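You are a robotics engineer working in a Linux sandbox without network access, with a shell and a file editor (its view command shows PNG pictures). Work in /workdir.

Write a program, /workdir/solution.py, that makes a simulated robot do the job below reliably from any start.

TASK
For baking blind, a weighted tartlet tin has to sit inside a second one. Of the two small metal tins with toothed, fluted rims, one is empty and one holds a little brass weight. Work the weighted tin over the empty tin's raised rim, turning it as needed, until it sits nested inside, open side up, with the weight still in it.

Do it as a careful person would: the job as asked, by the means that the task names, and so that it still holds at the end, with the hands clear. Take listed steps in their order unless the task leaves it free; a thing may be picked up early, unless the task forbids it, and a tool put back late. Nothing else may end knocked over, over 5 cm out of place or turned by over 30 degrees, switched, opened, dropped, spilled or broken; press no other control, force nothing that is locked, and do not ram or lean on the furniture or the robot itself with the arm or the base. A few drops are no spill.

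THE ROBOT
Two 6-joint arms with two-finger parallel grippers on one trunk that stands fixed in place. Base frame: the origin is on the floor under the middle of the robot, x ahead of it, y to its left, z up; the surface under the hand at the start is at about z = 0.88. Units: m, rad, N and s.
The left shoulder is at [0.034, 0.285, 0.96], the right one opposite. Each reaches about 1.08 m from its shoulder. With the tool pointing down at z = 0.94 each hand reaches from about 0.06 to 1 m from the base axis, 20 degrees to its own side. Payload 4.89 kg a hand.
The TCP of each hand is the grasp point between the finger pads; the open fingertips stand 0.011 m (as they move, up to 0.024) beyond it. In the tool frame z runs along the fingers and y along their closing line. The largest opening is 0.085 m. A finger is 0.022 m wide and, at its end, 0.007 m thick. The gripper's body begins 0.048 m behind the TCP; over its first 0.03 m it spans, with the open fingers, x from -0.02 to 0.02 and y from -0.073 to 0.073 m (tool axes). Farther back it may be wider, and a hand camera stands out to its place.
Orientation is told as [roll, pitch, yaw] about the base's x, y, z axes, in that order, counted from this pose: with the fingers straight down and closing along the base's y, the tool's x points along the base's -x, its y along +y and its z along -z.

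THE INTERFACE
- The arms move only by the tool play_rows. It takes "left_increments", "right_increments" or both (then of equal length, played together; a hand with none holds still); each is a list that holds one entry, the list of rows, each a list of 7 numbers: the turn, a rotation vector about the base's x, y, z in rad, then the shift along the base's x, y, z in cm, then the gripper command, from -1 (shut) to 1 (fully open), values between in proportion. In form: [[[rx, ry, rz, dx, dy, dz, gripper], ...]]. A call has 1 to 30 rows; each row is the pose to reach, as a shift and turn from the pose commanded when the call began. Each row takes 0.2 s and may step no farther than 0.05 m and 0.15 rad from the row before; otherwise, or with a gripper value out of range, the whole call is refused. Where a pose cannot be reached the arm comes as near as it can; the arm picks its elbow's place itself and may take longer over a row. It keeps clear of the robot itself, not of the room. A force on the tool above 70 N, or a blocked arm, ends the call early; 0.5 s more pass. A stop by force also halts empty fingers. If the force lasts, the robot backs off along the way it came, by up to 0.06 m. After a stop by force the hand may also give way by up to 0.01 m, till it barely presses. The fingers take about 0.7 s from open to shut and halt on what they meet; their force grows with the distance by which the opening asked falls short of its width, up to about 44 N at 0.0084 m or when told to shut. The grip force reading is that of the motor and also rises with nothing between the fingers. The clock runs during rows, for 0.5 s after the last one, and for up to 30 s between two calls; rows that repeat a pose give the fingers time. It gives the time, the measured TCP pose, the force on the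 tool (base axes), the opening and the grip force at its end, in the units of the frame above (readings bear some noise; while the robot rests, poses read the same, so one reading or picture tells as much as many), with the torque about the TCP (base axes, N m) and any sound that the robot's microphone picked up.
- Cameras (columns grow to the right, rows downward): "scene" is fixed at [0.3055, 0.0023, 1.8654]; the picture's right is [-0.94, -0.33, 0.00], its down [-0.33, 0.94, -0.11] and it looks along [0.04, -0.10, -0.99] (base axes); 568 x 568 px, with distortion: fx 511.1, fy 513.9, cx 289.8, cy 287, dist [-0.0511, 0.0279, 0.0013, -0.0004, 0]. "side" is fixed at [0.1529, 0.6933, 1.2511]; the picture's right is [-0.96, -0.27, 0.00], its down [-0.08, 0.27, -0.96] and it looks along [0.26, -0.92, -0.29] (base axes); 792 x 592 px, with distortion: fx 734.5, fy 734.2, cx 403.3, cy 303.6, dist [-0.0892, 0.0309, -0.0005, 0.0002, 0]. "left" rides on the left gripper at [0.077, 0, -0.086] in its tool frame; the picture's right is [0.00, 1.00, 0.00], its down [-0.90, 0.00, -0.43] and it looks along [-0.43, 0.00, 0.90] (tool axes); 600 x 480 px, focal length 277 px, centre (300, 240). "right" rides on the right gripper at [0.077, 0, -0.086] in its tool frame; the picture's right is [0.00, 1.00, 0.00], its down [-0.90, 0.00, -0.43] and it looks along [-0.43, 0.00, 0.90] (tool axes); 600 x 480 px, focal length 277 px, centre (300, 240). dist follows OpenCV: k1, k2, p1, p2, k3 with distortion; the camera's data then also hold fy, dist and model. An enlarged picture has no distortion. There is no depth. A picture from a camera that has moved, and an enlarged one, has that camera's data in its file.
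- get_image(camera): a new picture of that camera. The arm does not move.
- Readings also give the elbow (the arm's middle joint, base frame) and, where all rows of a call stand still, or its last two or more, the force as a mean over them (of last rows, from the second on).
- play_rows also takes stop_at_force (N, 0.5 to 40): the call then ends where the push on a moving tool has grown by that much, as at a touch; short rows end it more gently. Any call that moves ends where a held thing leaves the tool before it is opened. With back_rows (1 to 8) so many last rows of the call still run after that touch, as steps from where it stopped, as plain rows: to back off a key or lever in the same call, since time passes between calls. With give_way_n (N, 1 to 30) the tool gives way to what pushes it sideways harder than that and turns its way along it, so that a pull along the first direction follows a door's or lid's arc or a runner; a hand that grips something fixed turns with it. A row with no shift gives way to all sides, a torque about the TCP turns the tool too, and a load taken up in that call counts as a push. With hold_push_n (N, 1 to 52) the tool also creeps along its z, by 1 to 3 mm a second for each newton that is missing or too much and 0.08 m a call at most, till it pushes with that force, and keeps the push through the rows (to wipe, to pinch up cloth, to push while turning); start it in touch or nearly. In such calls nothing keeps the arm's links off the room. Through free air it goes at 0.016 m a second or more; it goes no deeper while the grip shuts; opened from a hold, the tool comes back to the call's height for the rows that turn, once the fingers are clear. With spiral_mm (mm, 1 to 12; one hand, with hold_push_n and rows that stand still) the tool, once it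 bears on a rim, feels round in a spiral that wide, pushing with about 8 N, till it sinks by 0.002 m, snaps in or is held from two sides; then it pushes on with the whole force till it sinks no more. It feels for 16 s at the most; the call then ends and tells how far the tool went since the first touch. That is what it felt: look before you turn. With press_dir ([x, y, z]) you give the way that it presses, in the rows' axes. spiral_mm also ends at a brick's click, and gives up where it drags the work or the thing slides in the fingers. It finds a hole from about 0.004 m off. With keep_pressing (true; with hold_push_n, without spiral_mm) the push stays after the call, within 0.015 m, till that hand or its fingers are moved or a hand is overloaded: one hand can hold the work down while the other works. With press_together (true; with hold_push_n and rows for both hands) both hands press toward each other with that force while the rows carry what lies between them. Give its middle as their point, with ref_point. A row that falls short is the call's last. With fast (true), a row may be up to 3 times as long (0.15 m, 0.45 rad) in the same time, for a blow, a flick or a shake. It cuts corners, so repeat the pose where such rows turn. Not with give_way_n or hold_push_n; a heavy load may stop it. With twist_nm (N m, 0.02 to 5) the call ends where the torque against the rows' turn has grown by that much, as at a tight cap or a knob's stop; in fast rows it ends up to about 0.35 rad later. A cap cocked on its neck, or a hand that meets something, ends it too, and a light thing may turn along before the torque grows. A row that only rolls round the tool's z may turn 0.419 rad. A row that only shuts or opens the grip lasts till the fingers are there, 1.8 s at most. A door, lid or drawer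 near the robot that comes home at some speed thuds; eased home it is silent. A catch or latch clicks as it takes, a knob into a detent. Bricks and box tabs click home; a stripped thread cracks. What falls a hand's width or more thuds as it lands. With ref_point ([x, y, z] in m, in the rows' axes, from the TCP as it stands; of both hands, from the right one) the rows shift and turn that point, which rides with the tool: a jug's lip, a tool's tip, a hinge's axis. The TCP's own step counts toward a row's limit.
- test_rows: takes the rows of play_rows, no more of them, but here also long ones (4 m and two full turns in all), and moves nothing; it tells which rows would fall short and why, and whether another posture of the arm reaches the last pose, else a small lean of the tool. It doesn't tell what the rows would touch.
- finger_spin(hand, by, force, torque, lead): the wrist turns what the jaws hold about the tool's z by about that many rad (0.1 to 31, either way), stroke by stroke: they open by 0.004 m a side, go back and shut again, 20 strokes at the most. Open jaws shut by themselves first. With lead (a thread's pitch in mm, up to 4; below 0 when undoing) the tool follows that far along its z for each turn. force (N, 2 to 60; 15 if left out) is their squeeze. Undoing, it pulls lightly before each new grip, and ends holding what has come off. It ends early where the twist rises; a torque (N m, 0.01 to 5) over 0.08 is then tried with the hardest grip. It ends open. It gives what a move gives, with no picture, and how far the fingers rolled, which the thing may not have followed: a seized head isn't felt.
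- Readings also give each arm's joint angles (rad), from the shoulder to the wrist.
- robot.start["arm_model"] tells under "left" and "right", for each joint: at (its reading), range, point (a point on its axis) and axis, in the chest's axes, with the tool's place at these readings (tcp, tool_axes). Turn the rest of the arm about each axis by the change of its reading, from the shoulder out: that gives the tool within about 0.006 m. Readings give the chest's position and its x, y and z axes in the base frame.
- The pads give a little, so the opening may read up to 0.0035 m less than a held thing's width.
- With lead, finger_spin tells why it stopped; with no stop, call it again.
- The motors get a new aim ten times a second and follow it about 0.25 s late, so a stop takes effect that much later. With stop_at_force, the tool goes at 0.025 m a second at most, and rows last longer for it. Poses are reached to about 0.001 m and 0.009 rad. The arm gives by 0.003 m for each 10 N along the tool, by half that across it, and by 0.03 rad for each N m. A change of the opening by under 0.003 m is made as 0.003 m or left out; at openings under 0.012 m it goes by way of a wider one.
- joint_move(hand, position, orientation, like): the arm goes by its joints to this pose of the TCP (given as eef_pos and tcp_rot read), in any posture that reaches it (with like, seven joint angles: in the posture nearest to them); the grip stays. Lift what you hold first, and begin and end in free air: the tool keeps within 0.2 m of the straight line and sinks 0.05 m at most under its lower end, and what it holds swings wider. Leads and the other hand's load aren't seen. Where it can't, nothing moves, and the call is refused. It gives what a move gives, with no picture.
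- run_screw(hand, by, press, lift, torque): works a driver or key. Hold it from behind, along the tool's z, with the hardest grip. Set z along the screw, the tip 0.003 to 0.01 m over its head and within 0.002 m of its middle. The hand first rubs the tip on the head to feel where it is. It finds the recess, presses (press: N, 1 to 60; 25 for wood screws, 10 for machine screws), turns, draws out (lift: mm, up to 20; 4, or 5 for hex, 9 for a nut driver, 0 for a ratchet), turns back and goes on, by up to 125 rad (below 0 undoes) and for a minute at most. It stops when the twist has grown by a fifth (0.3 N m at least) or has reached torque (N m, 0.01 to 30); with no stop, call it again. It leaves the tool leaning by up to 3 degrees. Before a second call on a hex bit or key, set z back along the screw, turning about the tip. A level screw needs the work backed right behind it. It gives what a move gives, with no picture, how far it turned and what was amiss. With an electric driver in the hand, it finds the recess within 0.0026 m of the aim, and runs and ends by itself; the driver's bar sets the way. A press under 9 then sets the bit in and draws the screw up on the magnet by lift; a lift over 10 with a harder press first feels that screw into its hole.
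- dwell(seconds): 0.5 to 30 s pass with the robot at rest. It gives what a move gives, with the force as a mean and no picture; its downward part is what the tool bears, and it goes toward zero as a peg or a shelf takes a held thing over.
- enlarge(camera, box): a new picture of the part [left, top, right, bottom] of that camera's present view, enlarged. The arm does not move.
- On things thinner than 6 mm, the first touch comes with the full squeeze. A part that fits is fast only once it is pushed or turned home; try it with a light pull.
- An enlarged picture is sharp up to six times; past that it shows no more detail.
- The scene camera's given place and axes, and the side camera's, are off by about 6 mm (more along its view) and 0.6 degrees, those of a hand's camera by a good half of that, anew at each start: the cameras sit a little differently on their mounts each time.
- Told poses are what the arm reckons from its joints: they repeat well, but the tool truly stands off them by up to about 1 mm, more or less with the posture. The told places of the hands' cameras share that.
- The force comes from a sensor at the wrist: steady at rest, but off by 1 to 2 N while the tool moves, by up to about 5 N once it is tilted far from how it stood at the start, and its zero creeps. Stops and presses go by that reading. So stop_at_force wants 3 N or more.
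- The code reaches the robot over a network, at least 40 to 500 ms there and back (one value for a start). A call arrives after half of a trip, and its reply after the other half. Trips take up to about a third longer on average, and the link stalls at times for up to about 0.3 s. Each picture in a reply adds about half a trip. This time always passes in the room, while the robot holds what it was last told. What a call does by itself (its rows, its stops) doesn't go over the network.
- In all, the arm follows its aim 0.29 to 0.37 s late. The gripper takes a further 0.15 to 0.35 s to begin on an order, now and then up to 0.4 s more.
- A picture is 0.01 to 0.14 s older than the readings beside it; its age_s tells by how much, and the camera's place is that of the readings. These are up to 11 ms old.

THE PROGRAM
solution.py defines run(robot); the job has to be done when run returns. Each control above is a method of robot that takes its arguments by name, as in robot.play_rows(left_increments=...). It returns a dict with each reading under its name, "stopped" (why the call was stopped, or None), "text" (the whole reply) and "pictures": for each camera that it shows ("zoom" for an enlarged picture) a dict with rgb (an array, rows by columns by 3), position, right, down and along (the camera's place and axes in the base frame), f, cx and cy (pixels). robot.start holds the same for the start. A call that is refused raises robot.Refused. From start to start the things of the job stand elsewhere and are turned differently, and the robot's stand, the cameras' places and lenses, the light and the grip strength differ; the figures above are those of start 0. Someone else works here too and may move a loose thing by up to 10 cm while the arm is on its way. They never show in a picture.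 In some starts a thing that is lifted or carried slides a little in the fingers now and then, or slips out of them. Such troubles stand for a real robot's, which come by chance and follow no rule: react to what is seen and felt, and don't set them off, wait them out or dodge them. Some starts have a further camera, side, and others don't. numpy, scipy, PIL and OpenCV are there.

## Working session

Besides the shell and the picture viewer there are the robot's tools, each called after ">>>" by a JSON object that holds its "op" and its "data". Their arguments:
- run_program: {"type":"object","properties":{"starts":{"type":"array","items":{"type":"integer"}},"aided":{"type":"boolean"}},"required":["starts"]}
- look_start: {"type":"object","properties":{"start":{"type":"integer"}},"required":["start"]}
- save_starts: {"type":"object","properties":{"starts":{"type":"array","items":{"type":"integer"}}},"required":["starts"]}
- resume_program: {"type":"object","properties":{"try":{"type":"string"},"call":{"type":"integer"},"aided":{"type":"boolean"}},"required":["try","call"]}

Start 0 reads:
time_s: 0.0
left_eef_pos: [0.5258, 0.1936, 1.1744]
left_tcp_rot: [0.0, 0.0, 0.0]
left_force: [0.0, 0.0, 0.0]
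left_ft_torque: [0.0, 0.0, 0.0]
left_finger_gap: 0.0853
left_grip_force: 0.1
left_joint angles: [0.19, 0.023, 0.0, 1.466, 1.491, 1.571, 0.19]
left_elbow: [0.0682, 0.411, 1.3849]
right_eef_pos: [0.5923, -0.3346, 1.1246]
right_tcp_rot: [0.0, 0.0, 0.0]
right_force: [0.0, 0.0, 0.0]
right_ft_torque: [0.0, 0.0, 0.0]
right_finger_gap: 0.0853
right_grip_force: 0.1
right_joint angles: [-0.093, 0.072, 0.0, 1.543, 1.614, 1.573, -0.093]
right_elbow: [0.091, -0.416, 1.3839]
chest position: [0.0, 0.0001, 0.9601]
chest axes: [[1.0, 0.0004, 0.0], [-0.0004, 1.0, 0.0], [0.0, 0.0, 1.0]]
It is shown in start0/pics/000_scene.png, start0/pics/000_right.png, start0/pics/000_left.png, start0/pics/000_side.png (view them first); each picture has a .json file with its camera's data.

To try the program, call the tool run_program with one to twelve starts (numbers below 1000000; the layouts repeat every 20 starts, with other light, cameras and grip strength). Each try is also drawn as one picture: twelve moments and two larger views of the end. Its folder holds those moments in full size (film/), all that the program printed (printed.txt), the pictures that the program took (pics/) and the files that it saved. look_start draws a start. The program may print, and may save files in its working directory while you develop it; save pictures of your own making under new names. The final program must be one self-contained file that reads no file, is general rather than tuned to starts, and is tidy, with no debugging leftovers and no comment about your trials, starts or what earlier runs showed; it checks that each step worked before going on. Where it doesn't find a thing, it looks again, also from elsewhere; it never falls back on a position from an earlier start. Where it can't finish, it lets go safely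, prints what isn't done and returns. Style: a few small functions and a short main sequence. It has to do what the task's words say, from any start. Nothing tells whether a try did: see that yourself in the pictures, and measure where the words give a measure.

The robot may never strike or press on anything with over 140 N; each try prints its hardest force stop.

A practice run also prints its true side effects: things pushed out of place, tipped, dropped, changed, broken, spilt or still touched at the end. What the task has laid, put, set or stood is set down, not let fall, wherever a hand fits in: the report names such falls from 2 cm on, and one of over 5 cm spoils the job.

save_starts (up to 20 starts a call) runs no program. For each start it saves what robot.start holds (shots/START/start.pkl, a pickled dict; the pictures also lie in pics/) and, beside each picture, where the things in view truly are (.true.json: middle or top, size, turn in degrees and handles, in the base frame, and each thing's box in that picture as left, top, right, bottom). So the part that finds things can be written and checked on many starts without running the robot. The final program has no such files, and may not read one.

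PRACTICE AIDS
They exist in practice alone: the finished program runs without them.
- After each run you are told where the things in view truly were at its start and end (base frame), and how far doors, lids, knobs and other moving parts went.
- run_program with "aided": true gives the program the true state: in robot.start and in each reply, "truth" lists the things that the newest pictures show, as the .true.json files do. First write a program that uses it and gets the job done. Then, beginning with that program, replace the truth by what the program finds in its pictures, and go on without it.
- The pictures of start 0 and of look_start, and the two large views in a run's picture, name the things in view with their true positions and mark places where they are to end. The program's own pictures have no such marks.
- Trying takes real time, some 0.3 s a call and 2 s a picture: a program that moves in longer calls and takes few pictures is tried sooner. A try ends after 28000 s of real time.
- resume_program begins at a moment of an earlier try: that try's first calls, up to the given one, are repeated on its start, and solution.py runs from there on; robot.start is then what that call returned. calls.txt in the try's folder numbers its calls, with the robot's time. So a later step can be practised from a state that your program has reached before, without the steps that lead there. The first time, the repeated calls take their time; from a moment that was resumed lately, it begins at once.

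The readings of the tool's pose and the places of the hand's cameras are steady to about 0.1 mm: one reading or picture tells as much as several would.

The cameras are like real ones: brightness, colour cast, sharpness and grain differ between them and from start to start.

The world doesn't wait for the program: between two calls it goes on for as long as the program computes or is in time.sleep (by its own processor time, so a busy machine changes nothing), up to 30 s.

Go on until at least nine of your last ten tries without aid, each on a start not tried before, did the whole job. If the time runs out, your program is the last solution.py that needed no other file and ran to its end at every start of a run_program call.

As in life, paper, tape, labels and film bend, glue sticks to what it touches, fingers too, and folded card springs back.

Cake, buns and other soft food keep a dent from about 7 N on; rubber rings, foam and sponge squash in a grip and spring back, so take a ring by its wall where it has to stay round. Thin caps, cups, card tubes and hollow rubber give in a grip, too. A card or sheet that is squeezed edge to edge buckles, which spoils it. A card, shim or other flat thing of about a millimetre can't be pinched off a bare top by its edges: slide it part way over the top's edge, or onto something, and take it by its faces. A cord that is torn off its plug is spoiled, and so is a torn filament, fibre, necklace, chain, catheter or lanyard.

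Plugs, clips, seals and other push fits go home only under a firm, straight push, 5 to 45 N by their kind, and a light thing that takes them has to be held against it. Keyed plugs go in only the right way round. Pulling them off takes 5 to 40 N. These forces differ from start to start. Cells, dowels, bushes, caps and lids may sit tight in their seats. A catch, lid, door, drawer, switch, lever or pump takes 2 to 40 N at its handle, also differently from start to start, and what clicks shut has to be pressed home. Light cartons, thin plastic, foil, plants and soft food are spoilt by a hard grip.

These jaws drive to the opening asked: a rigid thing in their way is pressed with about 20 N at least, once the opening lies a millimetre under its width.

```bash
cd /workdir; ls -laR . | head -50; cat start0/pics/*.json; nproc; python3 -V
```

```text
.:
total 16
drwxr-xr-x  4 agent agent 4096 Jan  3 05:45 .
drwxr-xr-x 22 root  root  4096 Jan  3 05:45 ..
drwxr-xr-x  2 agent agent 4096 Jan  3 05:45 pics
drwxr-xr-x  3 agent agent 4096 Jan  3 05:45 start0

./pics:
total 8
drwxr-xr-x 2 agent agent 4096 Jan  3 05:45 .
drwxr-xr-x 4 agent agent 4096 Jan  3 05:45 ..

./start0:
total 12
drwxr-xr-x 3 agent agent 4096 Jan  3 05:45 .
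drwxr-xr-x 4 agent agent 4096 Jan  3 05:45 ..
drwxr-xr-x 2 agent agent 4096 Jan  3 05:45 pics

./start0/pics:
total 2092
drwxr-xr-x 2 agent agent   4096 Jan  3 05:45 .
drwxr-xr-x 3 agent agent   4096 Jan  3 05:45 ..
-rw-r--r-- 1 agent agent    194 Jan  1  1970 000_left.json
-rw-r--r-- 1 agent agent 401785 Jan  1  1970 000_left.png
-rw-r--r-- 1 agent agent    197 Jan  1  1970 000_right.json
-rw-r--r-- 1 agent agent 427582 Jan  1  1970 000_right.png
-rw-r--r-- 1 agent agent    273 Jan  1  1970 000_scene.json
-rw-r--r-- 1 agent agent 519297 Jan  1  1970 000_scene.png
-rw-r--r-- 1 agent agent    278 Jan  1  1970 000_side.json
-rw-r--r-- 1 agent agent 760882 Jan  1  1970 000_side.png
{"position": [0.4488, 0.1932, 1.2616], "right": [0.0014, 1.0, -0.0], "down": [0.9029, -0.0013, 0.4299], "along": [0.4299, -0.0005, -0.9029], "f": 277.3, "cx": 300.0, "cy": 240.0, "age_s": 0.025}{"position": [0.5164, -0.3351, 1.2108], "right": [0.0009, 1.0, -0.001], "down": [0.9033, -0.0005, 0.4292], "along": [0.4292, -0.0012, -0.9033], "f": 277.3, "cx": 300.0, "cy": 240.0, "age_s": 0.039}{"position": [0.3055, 0.0023, 1.8654], "right": [-0.944, -0.33, 0.0], "down": [-0.328, 0.9383, -0.1096], "along": [0.0362, -0.1034, -0.994], "f": 511.1, "cx": 289.8, "cy": 287.0, "fy": 513.9, "dist": [-0.0511, 0.0279, 0.0013, -0.0004, 0], "model": "radial", "age_s": 0.072}{"position": [0.1529, 0.6933, 1.2511], "right": [-0.9615, -0.2749, 0.0], "down": [-0.0785, 0.2744, -0.9584], "along": [0.2635, -0.9215, -0.2854], "f": 734.5, "cx": 403.3, "cy": 303.6, "fy": 734.2, "dist": [-0.0892, 0.0309, -0.0005, 0.0002, 0], "model": "radial", "age_s": 0.092}2
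Python 3.13.15
```

View /workdir/start0/pics/000_scene.png

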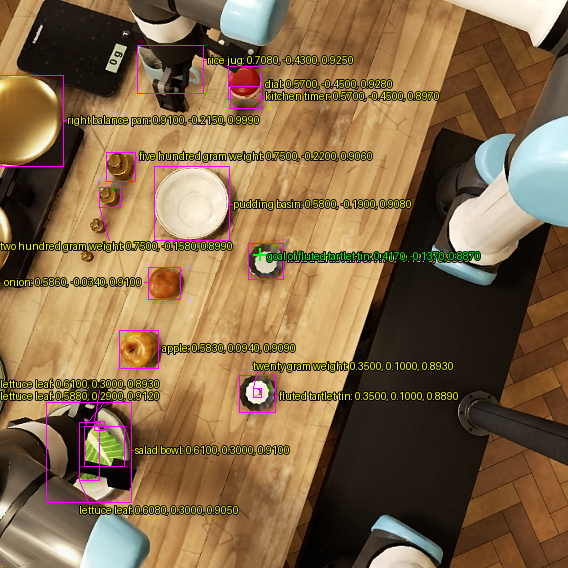

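View /workdir/start0/pics/000_right.png

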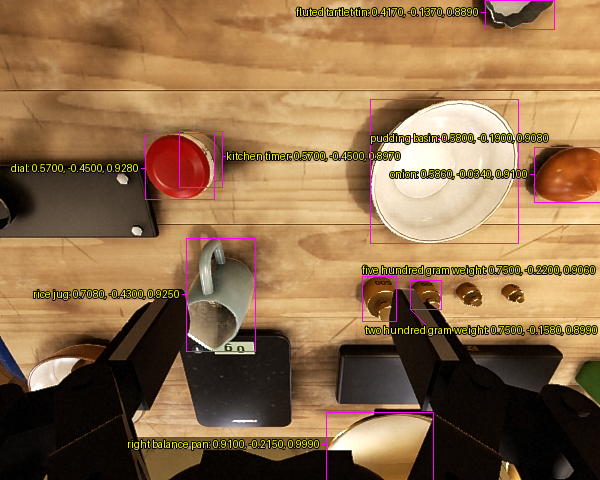

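View /workdir/start0/pics/000_left.png

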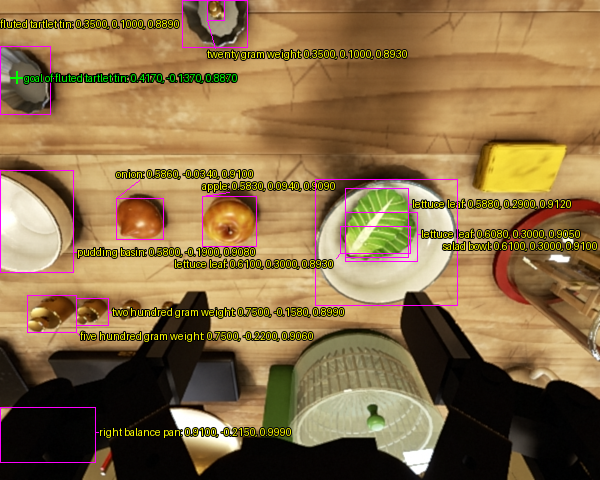

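View /workdir/start0/pics/000_side.png

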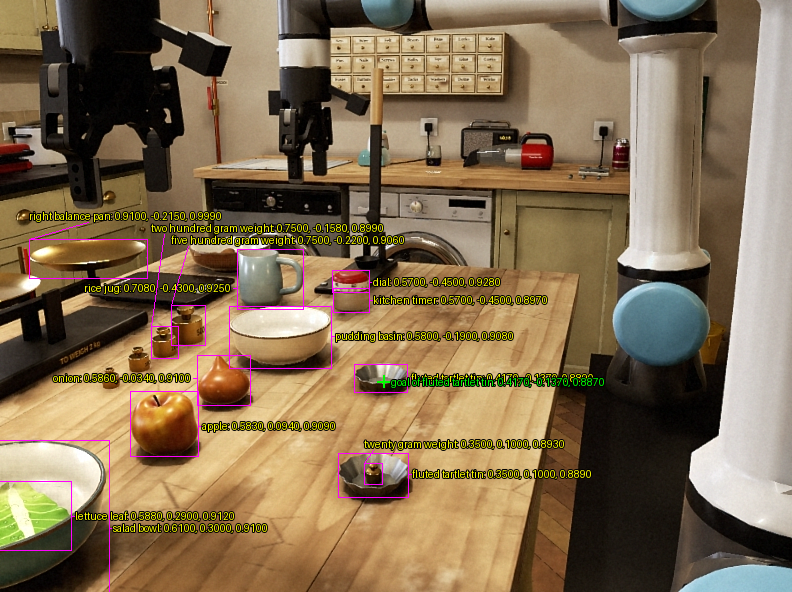

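>>> {"op": "save_starts", "data": {"starts": [0,1,2,3,4,5,6,7,8,9,10,11,12,13,14,15,16,17,18,19]}}

```text
shots/0: start.pkl, pics/000_scene.true.json, pics/000_right.true.json, pics/000_left.true.json, pics/000_side.true.json
shots/1: start.pkl, pics/000_scene.true.json, pics/000_right.true.json, pics/000_left.true.json, pics/000_side.true.json
shots/2: start.pkl, pics/000_scene.true.json, pics/000_right.true.json, pics/000_left.true.json, pics/000_side.true.json
shots/3: start.pkl, pics/000_scene.true.json, pics/000_right.true.json, pics/000_left.true.json, pics/000_side.true.json
shots/4: start.pkl, pics/000_scene.true.json, pics/000_right.true.json, pics/000_left.true.json, pics/000_side.true.json
shots/5: start.pkl, pics/000_scene.true.json, pics/000_right.true.json, pics/000_left.true.json, pics/000_side.true.json
shots/6: start.pkl, pics/000_scene.true.json, pics/000_right.true.json, pics/000_left.true.json, pics/000_side.true.json
shots/7: start.pkl, pics/000_scene.true.json, pics/000_right.true.json, pics/000_left.true.json, pics/000_side.true.json
shots/8: start.pkl, pics/000_scene.true.json, pics/000_right.true.json, pics/000_left.true.json, pics/000_side.true.json
shots/9: start.pkl, pics/000_scene.true.json, pics/000_right.true.json, pics/000_left.true.json, pics/000_side.true.json
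shots/10: start.pkl, pics/000_scene.true.json, pics/000_right.true.json, pics/000_left.true.json, pics/000_side.true.json
shots/11: start.pkl, pics/000_scene.true.json, pics/000_right.true.json, pics/000_left.true.json, pics/000_side.true.json
shots/12: start.pkl, pics/000_scene.true.json, pics/000_right.true.json, pics/000_left.true.json, pics/000_side.true.json
shots/13: start.pkl, pics/000_scene.true.json, pics/000_right.true.json, pics/000_left.true.json, pics/000_side.true.json
shots/14: start.pkl, pics/000_scene.true.json, pics/000_right.true.json, pics/000_left.true.json, pics/000_side.true.json
shots/15: start.pkl, pics/000_scene.true.json, pics/000_right.true.json, pics/000_left.true.json, pics/000_side.true.json
shots/16: start.pkl, pics/000_scene.true.json, pics/000_right.true.json, pics/000_left.true.json, pics/000_side.true.json
shots/17: start.pkl, pics/000_scene.true.json, pics/000_right.true.json, pics/000_left.true.json, pics/000_side.true.json
shots/18: start.pkl, pics/000_scene.true.json, pics/000_right.true.json, pics/000_left.true.json, pics/000_side.true.json
shots/19: start.pkl, pics/000_scene.true.json, pics/000_right.true.json, pics/000_left.true.json, pics/000_side.true.json
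```

```bash
cd /workdir; ls shots shots/0 shots/0/* pics | head -60; cat shots/0/pics/*scene*.true.json
```

```text
shots/0/start.pkl

pics:

shots:
0
1
10
11
12
13
14
15
16
17
18
19
2
3
4
5
6
7
8
9

shots/0:
pics
start.pkl

shots/0/pics:
000_left.json
000_left.png
000_left.true.json
000_right.json
000_right.png
000_right.true.json
000_scene.json
000_scene.png
000_scene.true.json
000_side.json
000_side.png
000_side.true.json
{"time_s": 0.0, "things": [{"name": "fluted tartlet tin", "centre": [0.35, 0.1, 0.889], "size": [0.066, 0.057, 0.018], "yaw": 120.0, "tilt": 0, "foot_top_z": [0.88, 0.898], "box": [239, 375, 275, 412]}, {"name": "fluted tartlet tin", "centre": [0.417, -0.137, 0.889], "size": [0.066, 0.057, 0.018], "yaw": -121.0, "tilt": 0, "foot_top_z": [0.88, 0.898], "box": [248, 243, 283, 279]}, {"name": "dial", "centre": [0.57, -0.45, 0.928], "moves": "turns", "axis": [0.0, 0.0, -1.0], "pivot": [0.57, -0.45, 0.919], "now": 0.0, "shut_open": [0.0, 355.0], "box": [228, 66, 261, 99]}, {"name": "kitchen timer", "centre": [0.57, -0.45, 0.897], "size": [0.062, 0.062, 0.034], "yaw": -90.0, "tilt": 0, "foot_top_z": [0.88, 0.914], "box": [230, 86, 261, 108]}, {"name": "rice jug", "centre": [0.708, -0.43, 0.925], "size": [0.12, 0.076, 0.09], "yaw": -180.0, "tilt": 0, "foot_top_z": [0.88, 0.97], "handles": [[0.655, -0.43, 0.934]], "box": [137, 45, 203, 93]}, {"name": "pudding basin", "centre": [0.58, -0.19, 0.908], "size": [0.14, 0.133, 0.056], "yaw": 90.0, "tilt": 0, "foot_top_z": [0.88, 0.936], "box": [154, 166, 229, 240]}, {"name": "lettuce leaf", "centre": [0.588, 0.29, 0.912], "size": [0.104, 0.072, 0.014], "yaw": 145.0, "tilt": 14, "foot_top_z": [0.89, 0.933], "box": [84, 426, 124, 466]}, {"name": "apple", "centre": [0.583, 0.094, 0.909], "size": [0.07, 0.07, 0.063],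 "yaw": 91.0, "tilt": 11, "foot_top_z": [0.869, 0.948], "box": [119, 330, 158, 368]}, {"name": "five hundred gram weight", "centre": [0.75, -0.22, 0.906], "size": [0.046, 0.044, 0.052], "yaw": -90.0, "tilt": 0, "foot_top_z": [0.88, 0.932], "handles": [[0.75, -0.22, 0.903]], "box": [106, 152, 135, 181]}, {"name": "lettuce leaf", "centre": [0.608, 0.3, 0.905], "size": [0.104, 0.072, 0.014], "yaw": 120.0, "tilt": 11, "foot_top_z": [0.889, 0.921], "box": [79, 422, 99, 480]}, {"name": "salad bowl", "centre": [0.61, 0.3, 0.91], "size": [0.18, 0.171, 0.061], "yaw": 90.0, "tilt": 0, "foot_top_z": [0.88, 0.941], "box": [46, 402, 131, 502]}, {"name": "lettuce leaf", "centre": [0.61, 0.3, 0.893], "size": [0.104, 0.071, 0.014], "yaw": 90.0, "tilt": 2, "foot_top_z": [0.884, 0.901], "box": [94, 421, 104, 430]}, {"name": "two hundred gram weight", "centre": [0.75, -0.158, 0.899], "size": [0.034, 0.033, 0.039], "yaw": -90.0, "tilt": 0, "foot_top_z": [0.88, 0.919], "handles": [[0.75, -0.158, 0.897]], "box": [99, 187, 120, 207]}, {"name": "twenty gram weight", "centre": [0.35, 0.1, 0.893], "size": [0.016, 0.015, 0.018], "yaw": 90.0, "tilt": 0, "foot_top_z": [0.884, 0.902], "handles": [[0.35, 0.1, 0.892]], "box": [253, 388, 261, 397]}, {"name": "onion", "centre": [0.586, -0.034, 0.91], "size": [0.062, 0.062, 0.062], "yaw": 90.0, "tilt": 13, "foot_top_z": [0.87, 0.949], "box": [148, 267, 180, 299]}, {"name": "right balance pan", "centre": [0.91, -0.215, 0.999], "moves": "turns", "axis": [1.0, 0.0, 0.0], "pivot": [0.91, -0.215, 0.965], "now": -0.0, "shut_open": [-12.0, 12.0], "box": [-4, 75, 63, 166]}]}
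```

```bash
cd /workdir; cat > info.py <<'E'
import pickle, json, glob, numpy as np
for s in range(20):
    d=pickle.load(open(f'shots/{s}/start.pkl','rb'))
    if s==0:
        for k,v in d.items():
            if k!='pictures': print(k, v)
        print({k:(v if k!='rgb' else v.shape) for k,v in d['pictures']['scene'].items()})
    seen={}
    for f in glob.glob(f'shots/{s}/pics/*.true.json'):
        for t in json.load(open(f))['things']:
            if 'tartlet' in t['name'] or 'twenty' in t['name'] :
                seen.setdefault((t['name'][:6],tuple(t['centre']),tuple(t['size']),t['yaw'],tuple(t['foot_top_z'])),[]).append(f.split('_')[-1][:2])
    print(s, list(d['pictures']), d['left_eef_pos'], d['right_eef_pos'], d['left_tcp_rot'], d['pictures']['scene']['position'], d['pictures']['scene']['rgb'].shape, d['pictures']['scene']['f'], d['chest position'] if 'chest position' in d else '')
    for k,v in seen.items(): print('    ',k,v)
E
python3 info.py
```

```text
stopped None
text time_s: 0.0
left_eef_pos: [0.5258, 0.1936, 1.1744]
left_tcp_rot: [0.0, 0.0, 0.0]
left_force: [0.0, 0.0, 0.0]
left_ft_torque: [0.0, 0.0, 0.0]
left_finger_gap: 0.0853
left_grip_force: 0.1
left_joint angles: [0.19, 0.023, 0.0, 1.466, 1.491, 1.571, 0.19]
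left_elbow: [0.0682, 0.411, 1.3849]
right_eef_pos: [0.5923, -0.3346, 1.1246]
right_tcp_rot: [0.0, 0.0, 0.0]
right_force: [0.0, 0.0, 0.0]
right_ft_torque: [0.0, 0.0, 0.0]
right_finger_gap: 0.0853
right_grip_force: 0.1
right_joint angles: [-0.093, 0.072, 0.0, 1.543, 1.614, 1.573, -0.093]
right_elbow: [0.091, -0.416, 1.3839]
chest position: [0.0, 0.0001, 0.9601]
chest axes: [[1.0, 0.0004, 0.0], [-0.0004, 1.0, 0.0], [0.0, 0.0, 1.0]]
time_s 0.0
left_eef_pos [0.5258, 0.1936, 1.1744]
left_tcp_rot [0.0, 0.0, 0.0]
left_force [0.0, 0.0, 0.0]
left_ft_torque [0.0, 0.0, 0.0]
left_finger_gap 0.0853
left_grip_force 0.1
left_joint angles [0.19, 0.023, 0.0, 1.466, 1.491, 1.571, 0.19]
left_elbow [0.0682, 0.411, 1.3849]
right_eef_pos [0.5923, -0.3346, 1.1246]
right_tcp_rot [0.0, 0.0, 0.0]
right_force [0.0, 0.0, 0.0]
right_ft_torque [0.0, 0.0, 0.0]
right_finger_gap 0.0853
right_grip_force 0.1
right_joint angles [-0.093, 0.072, 0.0, 1.543, 1.614, 1.573, -0.093]
right_elbow [0.091, -0.416, 1.3839]
chest position [0.0, 0.0001, 0.9601]
chest axes [[1.0, 0.0004, 0.0], [-0.0004, 1.0, 0.0], [0.0, 0.0, 1.0]]
arm_model {'left': {'at': [0.19059, 0.02304, 0.0, 1.4666, 1.48981, 1.57097, 0.18972], 'range': [[-2.96706, 2.96706], [-1.65806, 1.95477], [0.0, 0.0], [0.03491, 2.86234], [-1.15192, 4.76475], [-2.96706, 2.96706], [-3.05433, 3.05433]], 'point': [[0.06, 0.42, 0.0], [0.0338, 0.2845, 0.0], [0.0338, 0.2845, 0.0], [0.0683, 0.4113, 0.4249], [0.4519, 0.3372, 0.4567], [0.4279, 0.2125, 0.4567], [0.5261, 0.1936, 0.3567]], 'axis': [[0.0, 0.0, -1.0], [0.1895, 0.9819, 0.0], [0.0, 0.0, 0.0], [0.1895, 0.9819, 0.0], [-0.1895, -0.9819, 0.0], [0.9819, -0.1895, 0.0002], [-0.0003, -0.0001, 1.0]], 'slides': [False, False, False, False, False, False, False], 'tcp': [0.5261, 0.1936, 0.2146], 'tool_axes': [[-1.0, 0.001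, -0.0003], [0.001, 1.0, 0.0001], [0.0003, 0.0001, -1.0]]}, 'right': {'at': [-0.0925, 0.07173, 0.0, 1.54287, 1.61443, 1.57167, -0.09198], 'range': [[-2.96706, 2.96706], [-1.65806, 1.95477], [0.0, 0.0], [0.03491, 2.86234], [-1.15192, 4.76475], [-2.96706, 2.96706], [-3.05433, 3.05433]], 'point': [[0.06, -0.42, 0.0], [0.0728, -0.2826, 0.0], [0.0728, -0.2826, 0.0], [0.091, -0.4159, 0.4239], [0.481, -0.4521, 0.4067], [0.4927, -0.3256, 0.4067], [0.5922, -0.3349, 0.3066]], 'axis': [[0.0, 0.0, 1.0], [0.0924, 0.9957, 0.0], [0.0, 0.0, 0.0], [0.0924, 0.9957, 0.0], [-0.0924, -0.9957, 0.0], [-0.9957, 0.0924, 0.0003], [-0.0004, -0.0008, -1.0]], 'slides': [False, False, False, False, False, False, False], 'tcp': [0.5922, -0.3351, 0.1646], 'tool_axes': [[-1.0, 0.0005, 0.0004], [0.0005, 1.0, -0.0008], [-0.0004, -0.0008, -1.0]]}}
{'position': array([0.3055, 0.0023, 1.8654]), 'right': array([-0.944, -0.33 ,  0.   ]), 'down': array([-0.328 ,  0.9383, -0.1096]), 'along': array([ 0.0362, -0.1034, -0.994 ]), 'f': 511.1, 'cx': 289.8, 'cy': 287.0, 'fy': 513.9, 'dist': array([-0.0511,  0.0279,  0.0013, -0.0004,  0.    ]), 'model': 'radial', 'age_s': 0.072, 'rgb': (568, 568, 3)}
0 ['scene', 'right', 'left', 'side'] [0.5258, 0.1936, 1.1744] [0.5923, -0.3346, 1.1246] [0.0, 0.0, 0.0] [0.3055 0.0023 1.8654] (568, 568, 3) 511.1 [0.0, 0.0001, 0.9601]
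     ('fluted', (0.35, 0.1, 0.889), (0.066, 0.057, 0.018), 120.0, (0.88, 0.898)) ['si', 'sc', 'ri', 'le']
     ('fluted', (0.417, -0.137, 0.889), (0.066, 0.057, 0.018), -121.0, (0.88, 0.898)) ['si', 'sc', 'ri', 'le']
     ('twenty', (0.35, 0.1, 0.893), (0.016, 0.015, 0.018), 90.0, (0.884, 0.902)) ['si', 'sc', 'ri', 'le']
1 ['scene', 'right', 'left', 'side'] [0.6044, 0.2555, 1.1429] [0.4997, -0.2544, 1.1941] [0.0, 0.0, 0.0] [0.9436 0.0367 1.83  ] (568, 568, 3) 522.6 [-0.0001, 0.0, 0.9599]
     ('fluted', (0.884, 0.035, 0.889), (0.066, 0.057, 0.018), 165.0, (0.88, 0.898)) ['si', 'sc', 'ri', 'le']
     ('fluted', (0.947, -0.033, 0.889), (0.066, 0.057, 0.018), -149.0, (0.88, 0.898)) ['si', 'sc', 'ri', 'le']
     ('twenty', (0.884, 0.035, 0.893), (0.016, 0.015, 0.018), 135.0, (0.884, 0.902)) ['si', 'sc', 'ri', 'le']
2 ['scene', 'right', 'left', 'side'] [0.5312, 0.179, 1.1684] [0.5107, -0.2319, 1.1139] [0.0, 0.0, 0.0] [ 0.1694 -0.0816  1.7817] (568, 568, 3) 680.7 [-0.0001, -0.0001, 0.96]
     ('fluted', (0.4, 0.1, 0.889), (0.066, 0.057, 0.018), 120.0, (0.88, 0.898)) ['si', 'sc', 'ri', 'le']
     ('fluted', (0.418, -0.127, 0.889), (0.066, 0.057, 0.018), -65.0, (0.88, 0.898)) ['si', 'sc', 'ri', 'le']
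     ('twenty', (0.4, 0.1, 0.893), (0.016, 0.015, 0.018), 90.0, (0.884, 0.902)) ['si', 'sc', 'ri', 'le']
3 ['scene', 'right', 'left', 'side'] [0.5354, 0.4515, 1.135] [0.5531, -0.0891, 1.1153] [0.0, 0.0, 0.0] [0.2762 0.2174 1.8383] (568, 568, 3) 573.6 [0.0, 0.0, 0.96]
     ('fluted', (0.4, 0.15, 0.889), (0.066, 0.057, 0.018), 120.0, (0.88, 0.898)) ['si', 'sc', 'ri', 'le']
     ('fluted', (0.441, 0.043, 0.889), (0.066, 0.057, 0.018), 114.0, (0.88, 0.898)) ['si', 'sc', 'ri', 'le']
4 ['scene', 'right', 'left', 'side'] [0.4593, 0.118, 1.18] [0.5011, -0.329, 1.1885] [-0.002, 0.0, -0.002] [ 0.0183 -0.194   1.7806] (568, 568, 3) 512.1 [-0.0001, 0.0001, 0.9599]
     ('fluted', (0.35, 0.1, 0.889), (0.066, 0.057, 0.018), 120.0, (0.88, 0.898)) ['si', 'sc', 'ri', 'le']
     ('fluted', (0.344, -0.19, 0.889), (0.066, 0.057, 0.018), 123.0, (0.88, 0.898)) ['si', 'sc', 'ri', 'le']
     ('twenty', (0.35, 0.1, 0.893), (0.016, 0.015, 0.018), 90.0, (0.884, 0.902)) ['si', 'sc', 'ri', 'le']
5 ['scene', 'right', 'left', 'side'] [0.449, 0.1535, 1.2033] [0.5657, -0.3141, 1.1133] [0.0, 0.0, 0.002] [0.0899 0.0514 1.761 ] (568, 568, 3) 649.3 [0.0001, -0.0001, 0.96]
     ('fluted', (0.4, 0.1, 0.889), (0.066, 0.057, 0.018), 120.0, (0.88, 0.898)) ['si', 'sc', 'ri', 'le']
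     ('fluted', (0.397, -0.142, 0.889), (0.066, 0.057, 0.018), -175.0, (0.88, 0.898)) ['si', 'sc', 'ri', 'le']
     ('twenty', (0.4, 0.1, 0.893), (0.016, 0.015, 0.018), 90.0, (0.884, 0.902)) ['si', 'sc', 'ri', 'le']
6 ['scene', 'right', 'left', 'side'] [0.4624, 0.1053, 1.2087] [0.4666, -0.3106, 1.1821] [0.0, 0.0, 0.0] [0.1993 0.0335 1.8289] (568, 568, 3) 509.2 [-0.0001, -0.0002, 0.9598]
     ('fluted', (0.35, 0.1, 0.889), (0.066, 0.057, 0.018), 120.0, (0.88, 0.898)) ['si', 'sc', 'ri', 'le']
     ('fluted', (0.281, -0.202, 0.889), (0.066, 0.057, 0.018), 178.0, (0.88, 0.898)) ['si', 'sc', 'ri', 'le']
     ('twenty', (0.35, 0.1, 0.893), (0.016, 0.015, 0.018), 90.0, (0.884, 0.902)) ['si', 'sc', 'ri', 'le']
7 ['scene', 'right', 'left', 'side'] [0.535, 0.1653, 1.1685] [0.5703, -0.2459, 1.112] [0.0, 0.002, 0.002] [ 0.1742 -0.0639  1.8036] (568, 568, 3) 614.0 [-0.0001, 0.0001, 0.9598]
     ('fluted', (0.35, 0.1, 0.889), (0.066, 0.057, 0.018), 120.0, (0.88, 0.898)) ['si', 'sc', 'ri', 'le']
     ('fluted', (0.347, -0.123, 0.889), (0.066, 0.057, 0.018), -140.0, (0.88, 0.898)) ['si', 'sc', 'ri', 'le']
     ('twenty', (0.35, 0.1, 0.893), (0.016, 0.015, 0.018), 90.0, (0.884, 0.902)) ['si', 'sc', 'ri', 'le']
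8 ['scene', 'right', 'left', 'side'] [0.5102, 0.2327, 1.2168] [0.5311, -0.1785, 1.1494] [0.0, 0.0, 0.0] [ 0.2503 -0.0607  1.8192] (568, 568, 3) 591.0 [-0.0, -0.0001, 0.96]
     ('fluted', (0.35, 0.1, 0.889), (0.066, 0.057, 0.018), 120.0, (0.88, 0.898)) ['si', 'sc', 'ri', 'le']
     ('fluted', (0.429, -0.115, 0.889), (0.066, 0.057, 0.018), 167.0, (0.88, 0.898)) ['si', 'sc', 'ri', 'le']
     ('twenty', (0.35, 0.1, 0.893), (0.016, 0.015, 0.018), 90.0, (0.884, 0.902)) ['si', 'sc', 'ri', 'le']
9 ['scene', 'right', 'left', 'side'] [0.49, 0.2722, 1.2103] [0.464, -0.0983, 1.1923] [0.0, 0.0, 0.0] [0.0299 0.0085 1.7689] (568, 568, 3) 626.2 [0.0001, -0.0, 0.9599]
     ('fluted', (0.35, 0.15, 0.889), (0.066, 0.057, 0.018), 120.0, (0.88, 0.898)) ['si', 'sc', 'ri', 'le']
     ('fluted', (0.327, -0.021, 0.889), (0.066, 0.057, 0.018), -50.0, (0.88, 0.898)) ['si', 'sc', 'ri', 'le']
     ('twenty', (0.35, 0.15, 0.893), (0.016, 0.015, 0.018), 90.0, (0.884, 0.902)) ['si', 'sc', 'ri', 'le']
10 ['scene', 'right', 'left', 'side'] [0.4984, 0.2556, 1.2074] [0.4651, -0.0922, 1.2095] [0.0, 0.0, 0.0] [0.0392 0.0222 1.7561] (568, 568, 3) 656.3 [0.0, -0.0, 0.9601]
     ('fluted', (0.35, 0.1, 0.889), (0.066, 0.057, 0.018), 120.0, (0.88, 0.898)) ['si', 'sc', 'ri', 'le']
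     ('fluted', (0.414, 0.0, 0.889), (0.066, 0.057, 0.018), -153.0, (0.88, 0.898)) ['si', 'sc', 'ri', 'le']
     ('twenty', (0.35, 0.1, 0.893), (0.016, 0.015, 0.018), 90.0, (0.884, 0.902)) ['si', 'sc', 'ri', 'le']
11 ['scene', 'right', 'left', 'side'] [0.4469, 0.1565, 1.2085] [0.5656, -0.2685, 1.1195] [0.0, 0.0, -0.002] [ 0.2549 -0.1471  1.7932] (568, 568, 3) 530.8 [0.0, -0.0, 0.9599]
     ('fluted', (0.4, 0.1, 0.889), (0.066, 0.057, 0.018), 120.0, (0.88, 0.898)) ['si', 'sc', 'ri', 'le']
     ('fluted', (0.484, -0.083, 0.889), (0.066, 0.057, 0.018), -150.0, (0.88, 0.898)) ['si', 'sc', 'ri', 'le']
     ('twenty', (0.4, 0.1, 0.893), (0.016, 0.015, 0.018), 90.0, (0.884, 0.902)) ['si', 'sc', 'ri', 'le']
12 ['scene', 'right', 'left', 'side'] [0.4477, 0.1563, 1.2124] [0.5139, -0.2244, 1.1535] [0.0, 0.0, 0.0] [ 0.2413 -0.0471  1.8202] (568, 568, 3) 546.1 [0.0, 0.0001, 0.9601]
     ('fluted', (0.4, 0.15, 0.889), (0.066, 0.057, 0.018), 120.0, (0.88, 0.898)) ['si', 'sc', 'ri', 'le']
     ('fluted', (0.318, -0.142, 0.889), (0.066, 0.057, 0.018), 39.0, (0.88, 0.898)) ['si', 'sc', 'ri', 'le']
     ('twenty', (0.4, 0.15, 0.893), (0.016, 0.015, 0.018), 90.0, (0.884, 0.902)) ['si', 'sc', 'ri', 'le']
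13 ['scene', 'right', 'left', 'side'] [0.6078, 0.2348, 1.1378] [0.4418, -0.1726, 1.2169] [-0.002, 0.0, 0.0] [ 0.2491 -0.0305  1.8532] (568, 568, 3) 486.6 [-0.0001, 0.0, 0.96]
     ('fluted', (0.4, 0.15, 0.889), (0.066, 0.057, 0.018), 120.0, (0.88, 0.898)) ['si', 'sc', 'ri', 'le']
     ('fluted', (0.318, -0.16, 0.889), (0.066, 0.057, 0.018), 120.0, (0.88, 0.898)) ['si', 'sc', 'ri', 'le']
     ('twenty', (0.4, 0.15, 0.893), (0.016, 0.015, 0.018), 90.0, (0.884, 0.902)) ['si', 'sc', 'ri', 'le']
14 ['scene', 'right', 'left', 'side'] [0.5646, 0.2987, 1.1236] [0.5313, -0.1793, 1.1588] [0.0, 0.0, 0.0] [ 0.2544 -0.0486  1.8247] (568, 568, 3) 610.3 [-0.0001, 0.0001, 0.96]
     ('fluted', (0.4, 0.15, 0.889), (0.066, 0.057, 0.018), 120.0, (0.88, 0.898)) ['si', 'sc', 'ri', 'le']
     ('fluted', (0.472, -0.161, 0.889), (0.066, 0.057, 0.018), 110.0, (0.88, 0.898)) ['si', 'sc', 'ri', 'le']
     ('twenty', (0.4, 0.15, 0.893), (0.016, 0.015, 0.018), 90.0, (0.884, 0.902)) ['si', 'sc', 'ri', 'le']
15 ['scene', 'right', 'left', 'side'] [0.4729, 0.3016, 1.1615] [0.538, -0.1564, 1.1346] [0.0, 0.0, 0.0] [0.1941 0.0447 1.7953] (568, 568, 3) 551.8 [-0.0001, 0.0, 0.9601]
     ('fluted', (0.4, 0.15, 0.889), (0.066, 0.057, 0.018), 120.0, (0.88, 0.898)) ['si', 'sc', 'ri', 'le']
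     ('fluted', (0.463, -0.001, 0.889), (0.066, 0.057, 0.018), 126.0, (0.88, 0.898)) ['si', 'sc', 'ri', 'le']
     ('twenty', (0.4, 0.15, 0.893), (0.016, 0.015, 0.018), 90.0, (0.884, 0.902)) ['si', 'sc', 'ri', 'le']
16 ['scene', 'right', 'left', 'side'] [0.528, 0.1887, 1.1444] [0.4545, -0.1372, 1.2182] [0.002, 0.0, 0.0] [ 0.2782 -0.0323  1.7949] (568, 568, 3) 611.6 [0.0001, -0.0001, 0.96]
     ('fluted', (0.4, 0.15, 0.889), (0.066, 0.057, 0.018), 120.0, (0.88, 0.898)) ['si', 'sc', 'ri', 'le']
     ('fluted', (0.464, -0.142, 0.889), (0.066, 0.057, 0.018), 107.0, (0.88, 0.898)) ['si', 'sc', 'ri', 'le']
     ('twenty', (0.4, 0.15, 0.893), (0.016, 0.015, 0.018), 90.0, (0.884, 0.902)) ['si', 'sc', 'ri', 'le']
17 ['scene', 'right', 'left', 'side'] [0.5065, 0.2412, 1.204] [0.5065, -0.2399, 1.2147] [0.0, 0.0, 0.001] [ 0.8766 -0.0401  1.8573] (568, 568, 3) 467.0 [-0.0001, -0.0001, 0.96]
     ('fluted', (0.813, 0.106, 0.889), (0.066, 0.057, 0.018), 165.0, (0.88, 0.898)) ['si', 'sc', 'ri', 'le']
     ('fluted', (0.943, -0.124, 0.889), (0.066, 0.057, 0.018), -34.0, (0.88, 0.898)) ['si', 'sc', 'ri', 'le']
18 ['scene', 'right', 'left', 'side'] [0.5217, 0.2061, 1.194] [0.456, -0.1311, 1.1884] [0.002, 0.0, 0.002] [0.3321 0.106  1.7878] (568, 568, 3) 599.5 [0.0002, -0.0001, 0.9603]
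     ('fluted', (0.4, 0.15, 0.889), (0.066, 0.057, 0.018), 120.0, (0.88, 0.898)) ['si', 'sc', 'ri', 'le']
     ('fluted', (0.478, -0.095, 0.889), (0.066, 0.057, 0.018), 2.0, (0.88, 0.898)) ['si', 'sc', 'ri', 'le']
     ('twenty', (0.4, 0.15, 0.893), (0.016, 0.015, 0.018), 90.0, (0.884, 0.902)) ['si', 'sc', 'ri', 'le']
19 ['scene', 'right', 'left', 'side'] [0.4801, 0.2895, 1.211] [0.5329, -0.1752, 1.1801] [0.0, 0.0, 0.0] [ 0.1763 -0.1014  1.7926] (568, 568, 3) 643.4 [-0.0, -0.0, 0.96]
     ('fluted', (0.4, 0.1, 0.889), (0.066, 0.057, 0.018), 120.0, (0.88, 0.898)) ['si', 'sc', 'ri', 'le']
     ('fluted', (0.453, -0.054, 0.889), (0.066, 0.057, 0.018), -112.0, (0.88, 0.898)) ['si', 'sc', 'ri', 'le']
     ('twenty', (0.4, 0.1, 0.893), (0.016, 0.015, 0.018), 90.0, (0.884, 0.902)) ['si', 'sc', 'ri', 'le']
```

```bash
cd /workdir; mkdir -p v; python3 -c "
from PIL import Image
for g in range(2):
    W=Image.new('RGB',(500*4,500*3))
    for i in range(10):
        im=Image.open(f'shots/{g*10+i}/pics/000_scene.png').resize((500,500),Image.LANCZOS)
        W.paste(im,(i%4*500,i//4*500))
    W.save(f'v/scenes{g}.png')
"
```

```text
(no output)
```

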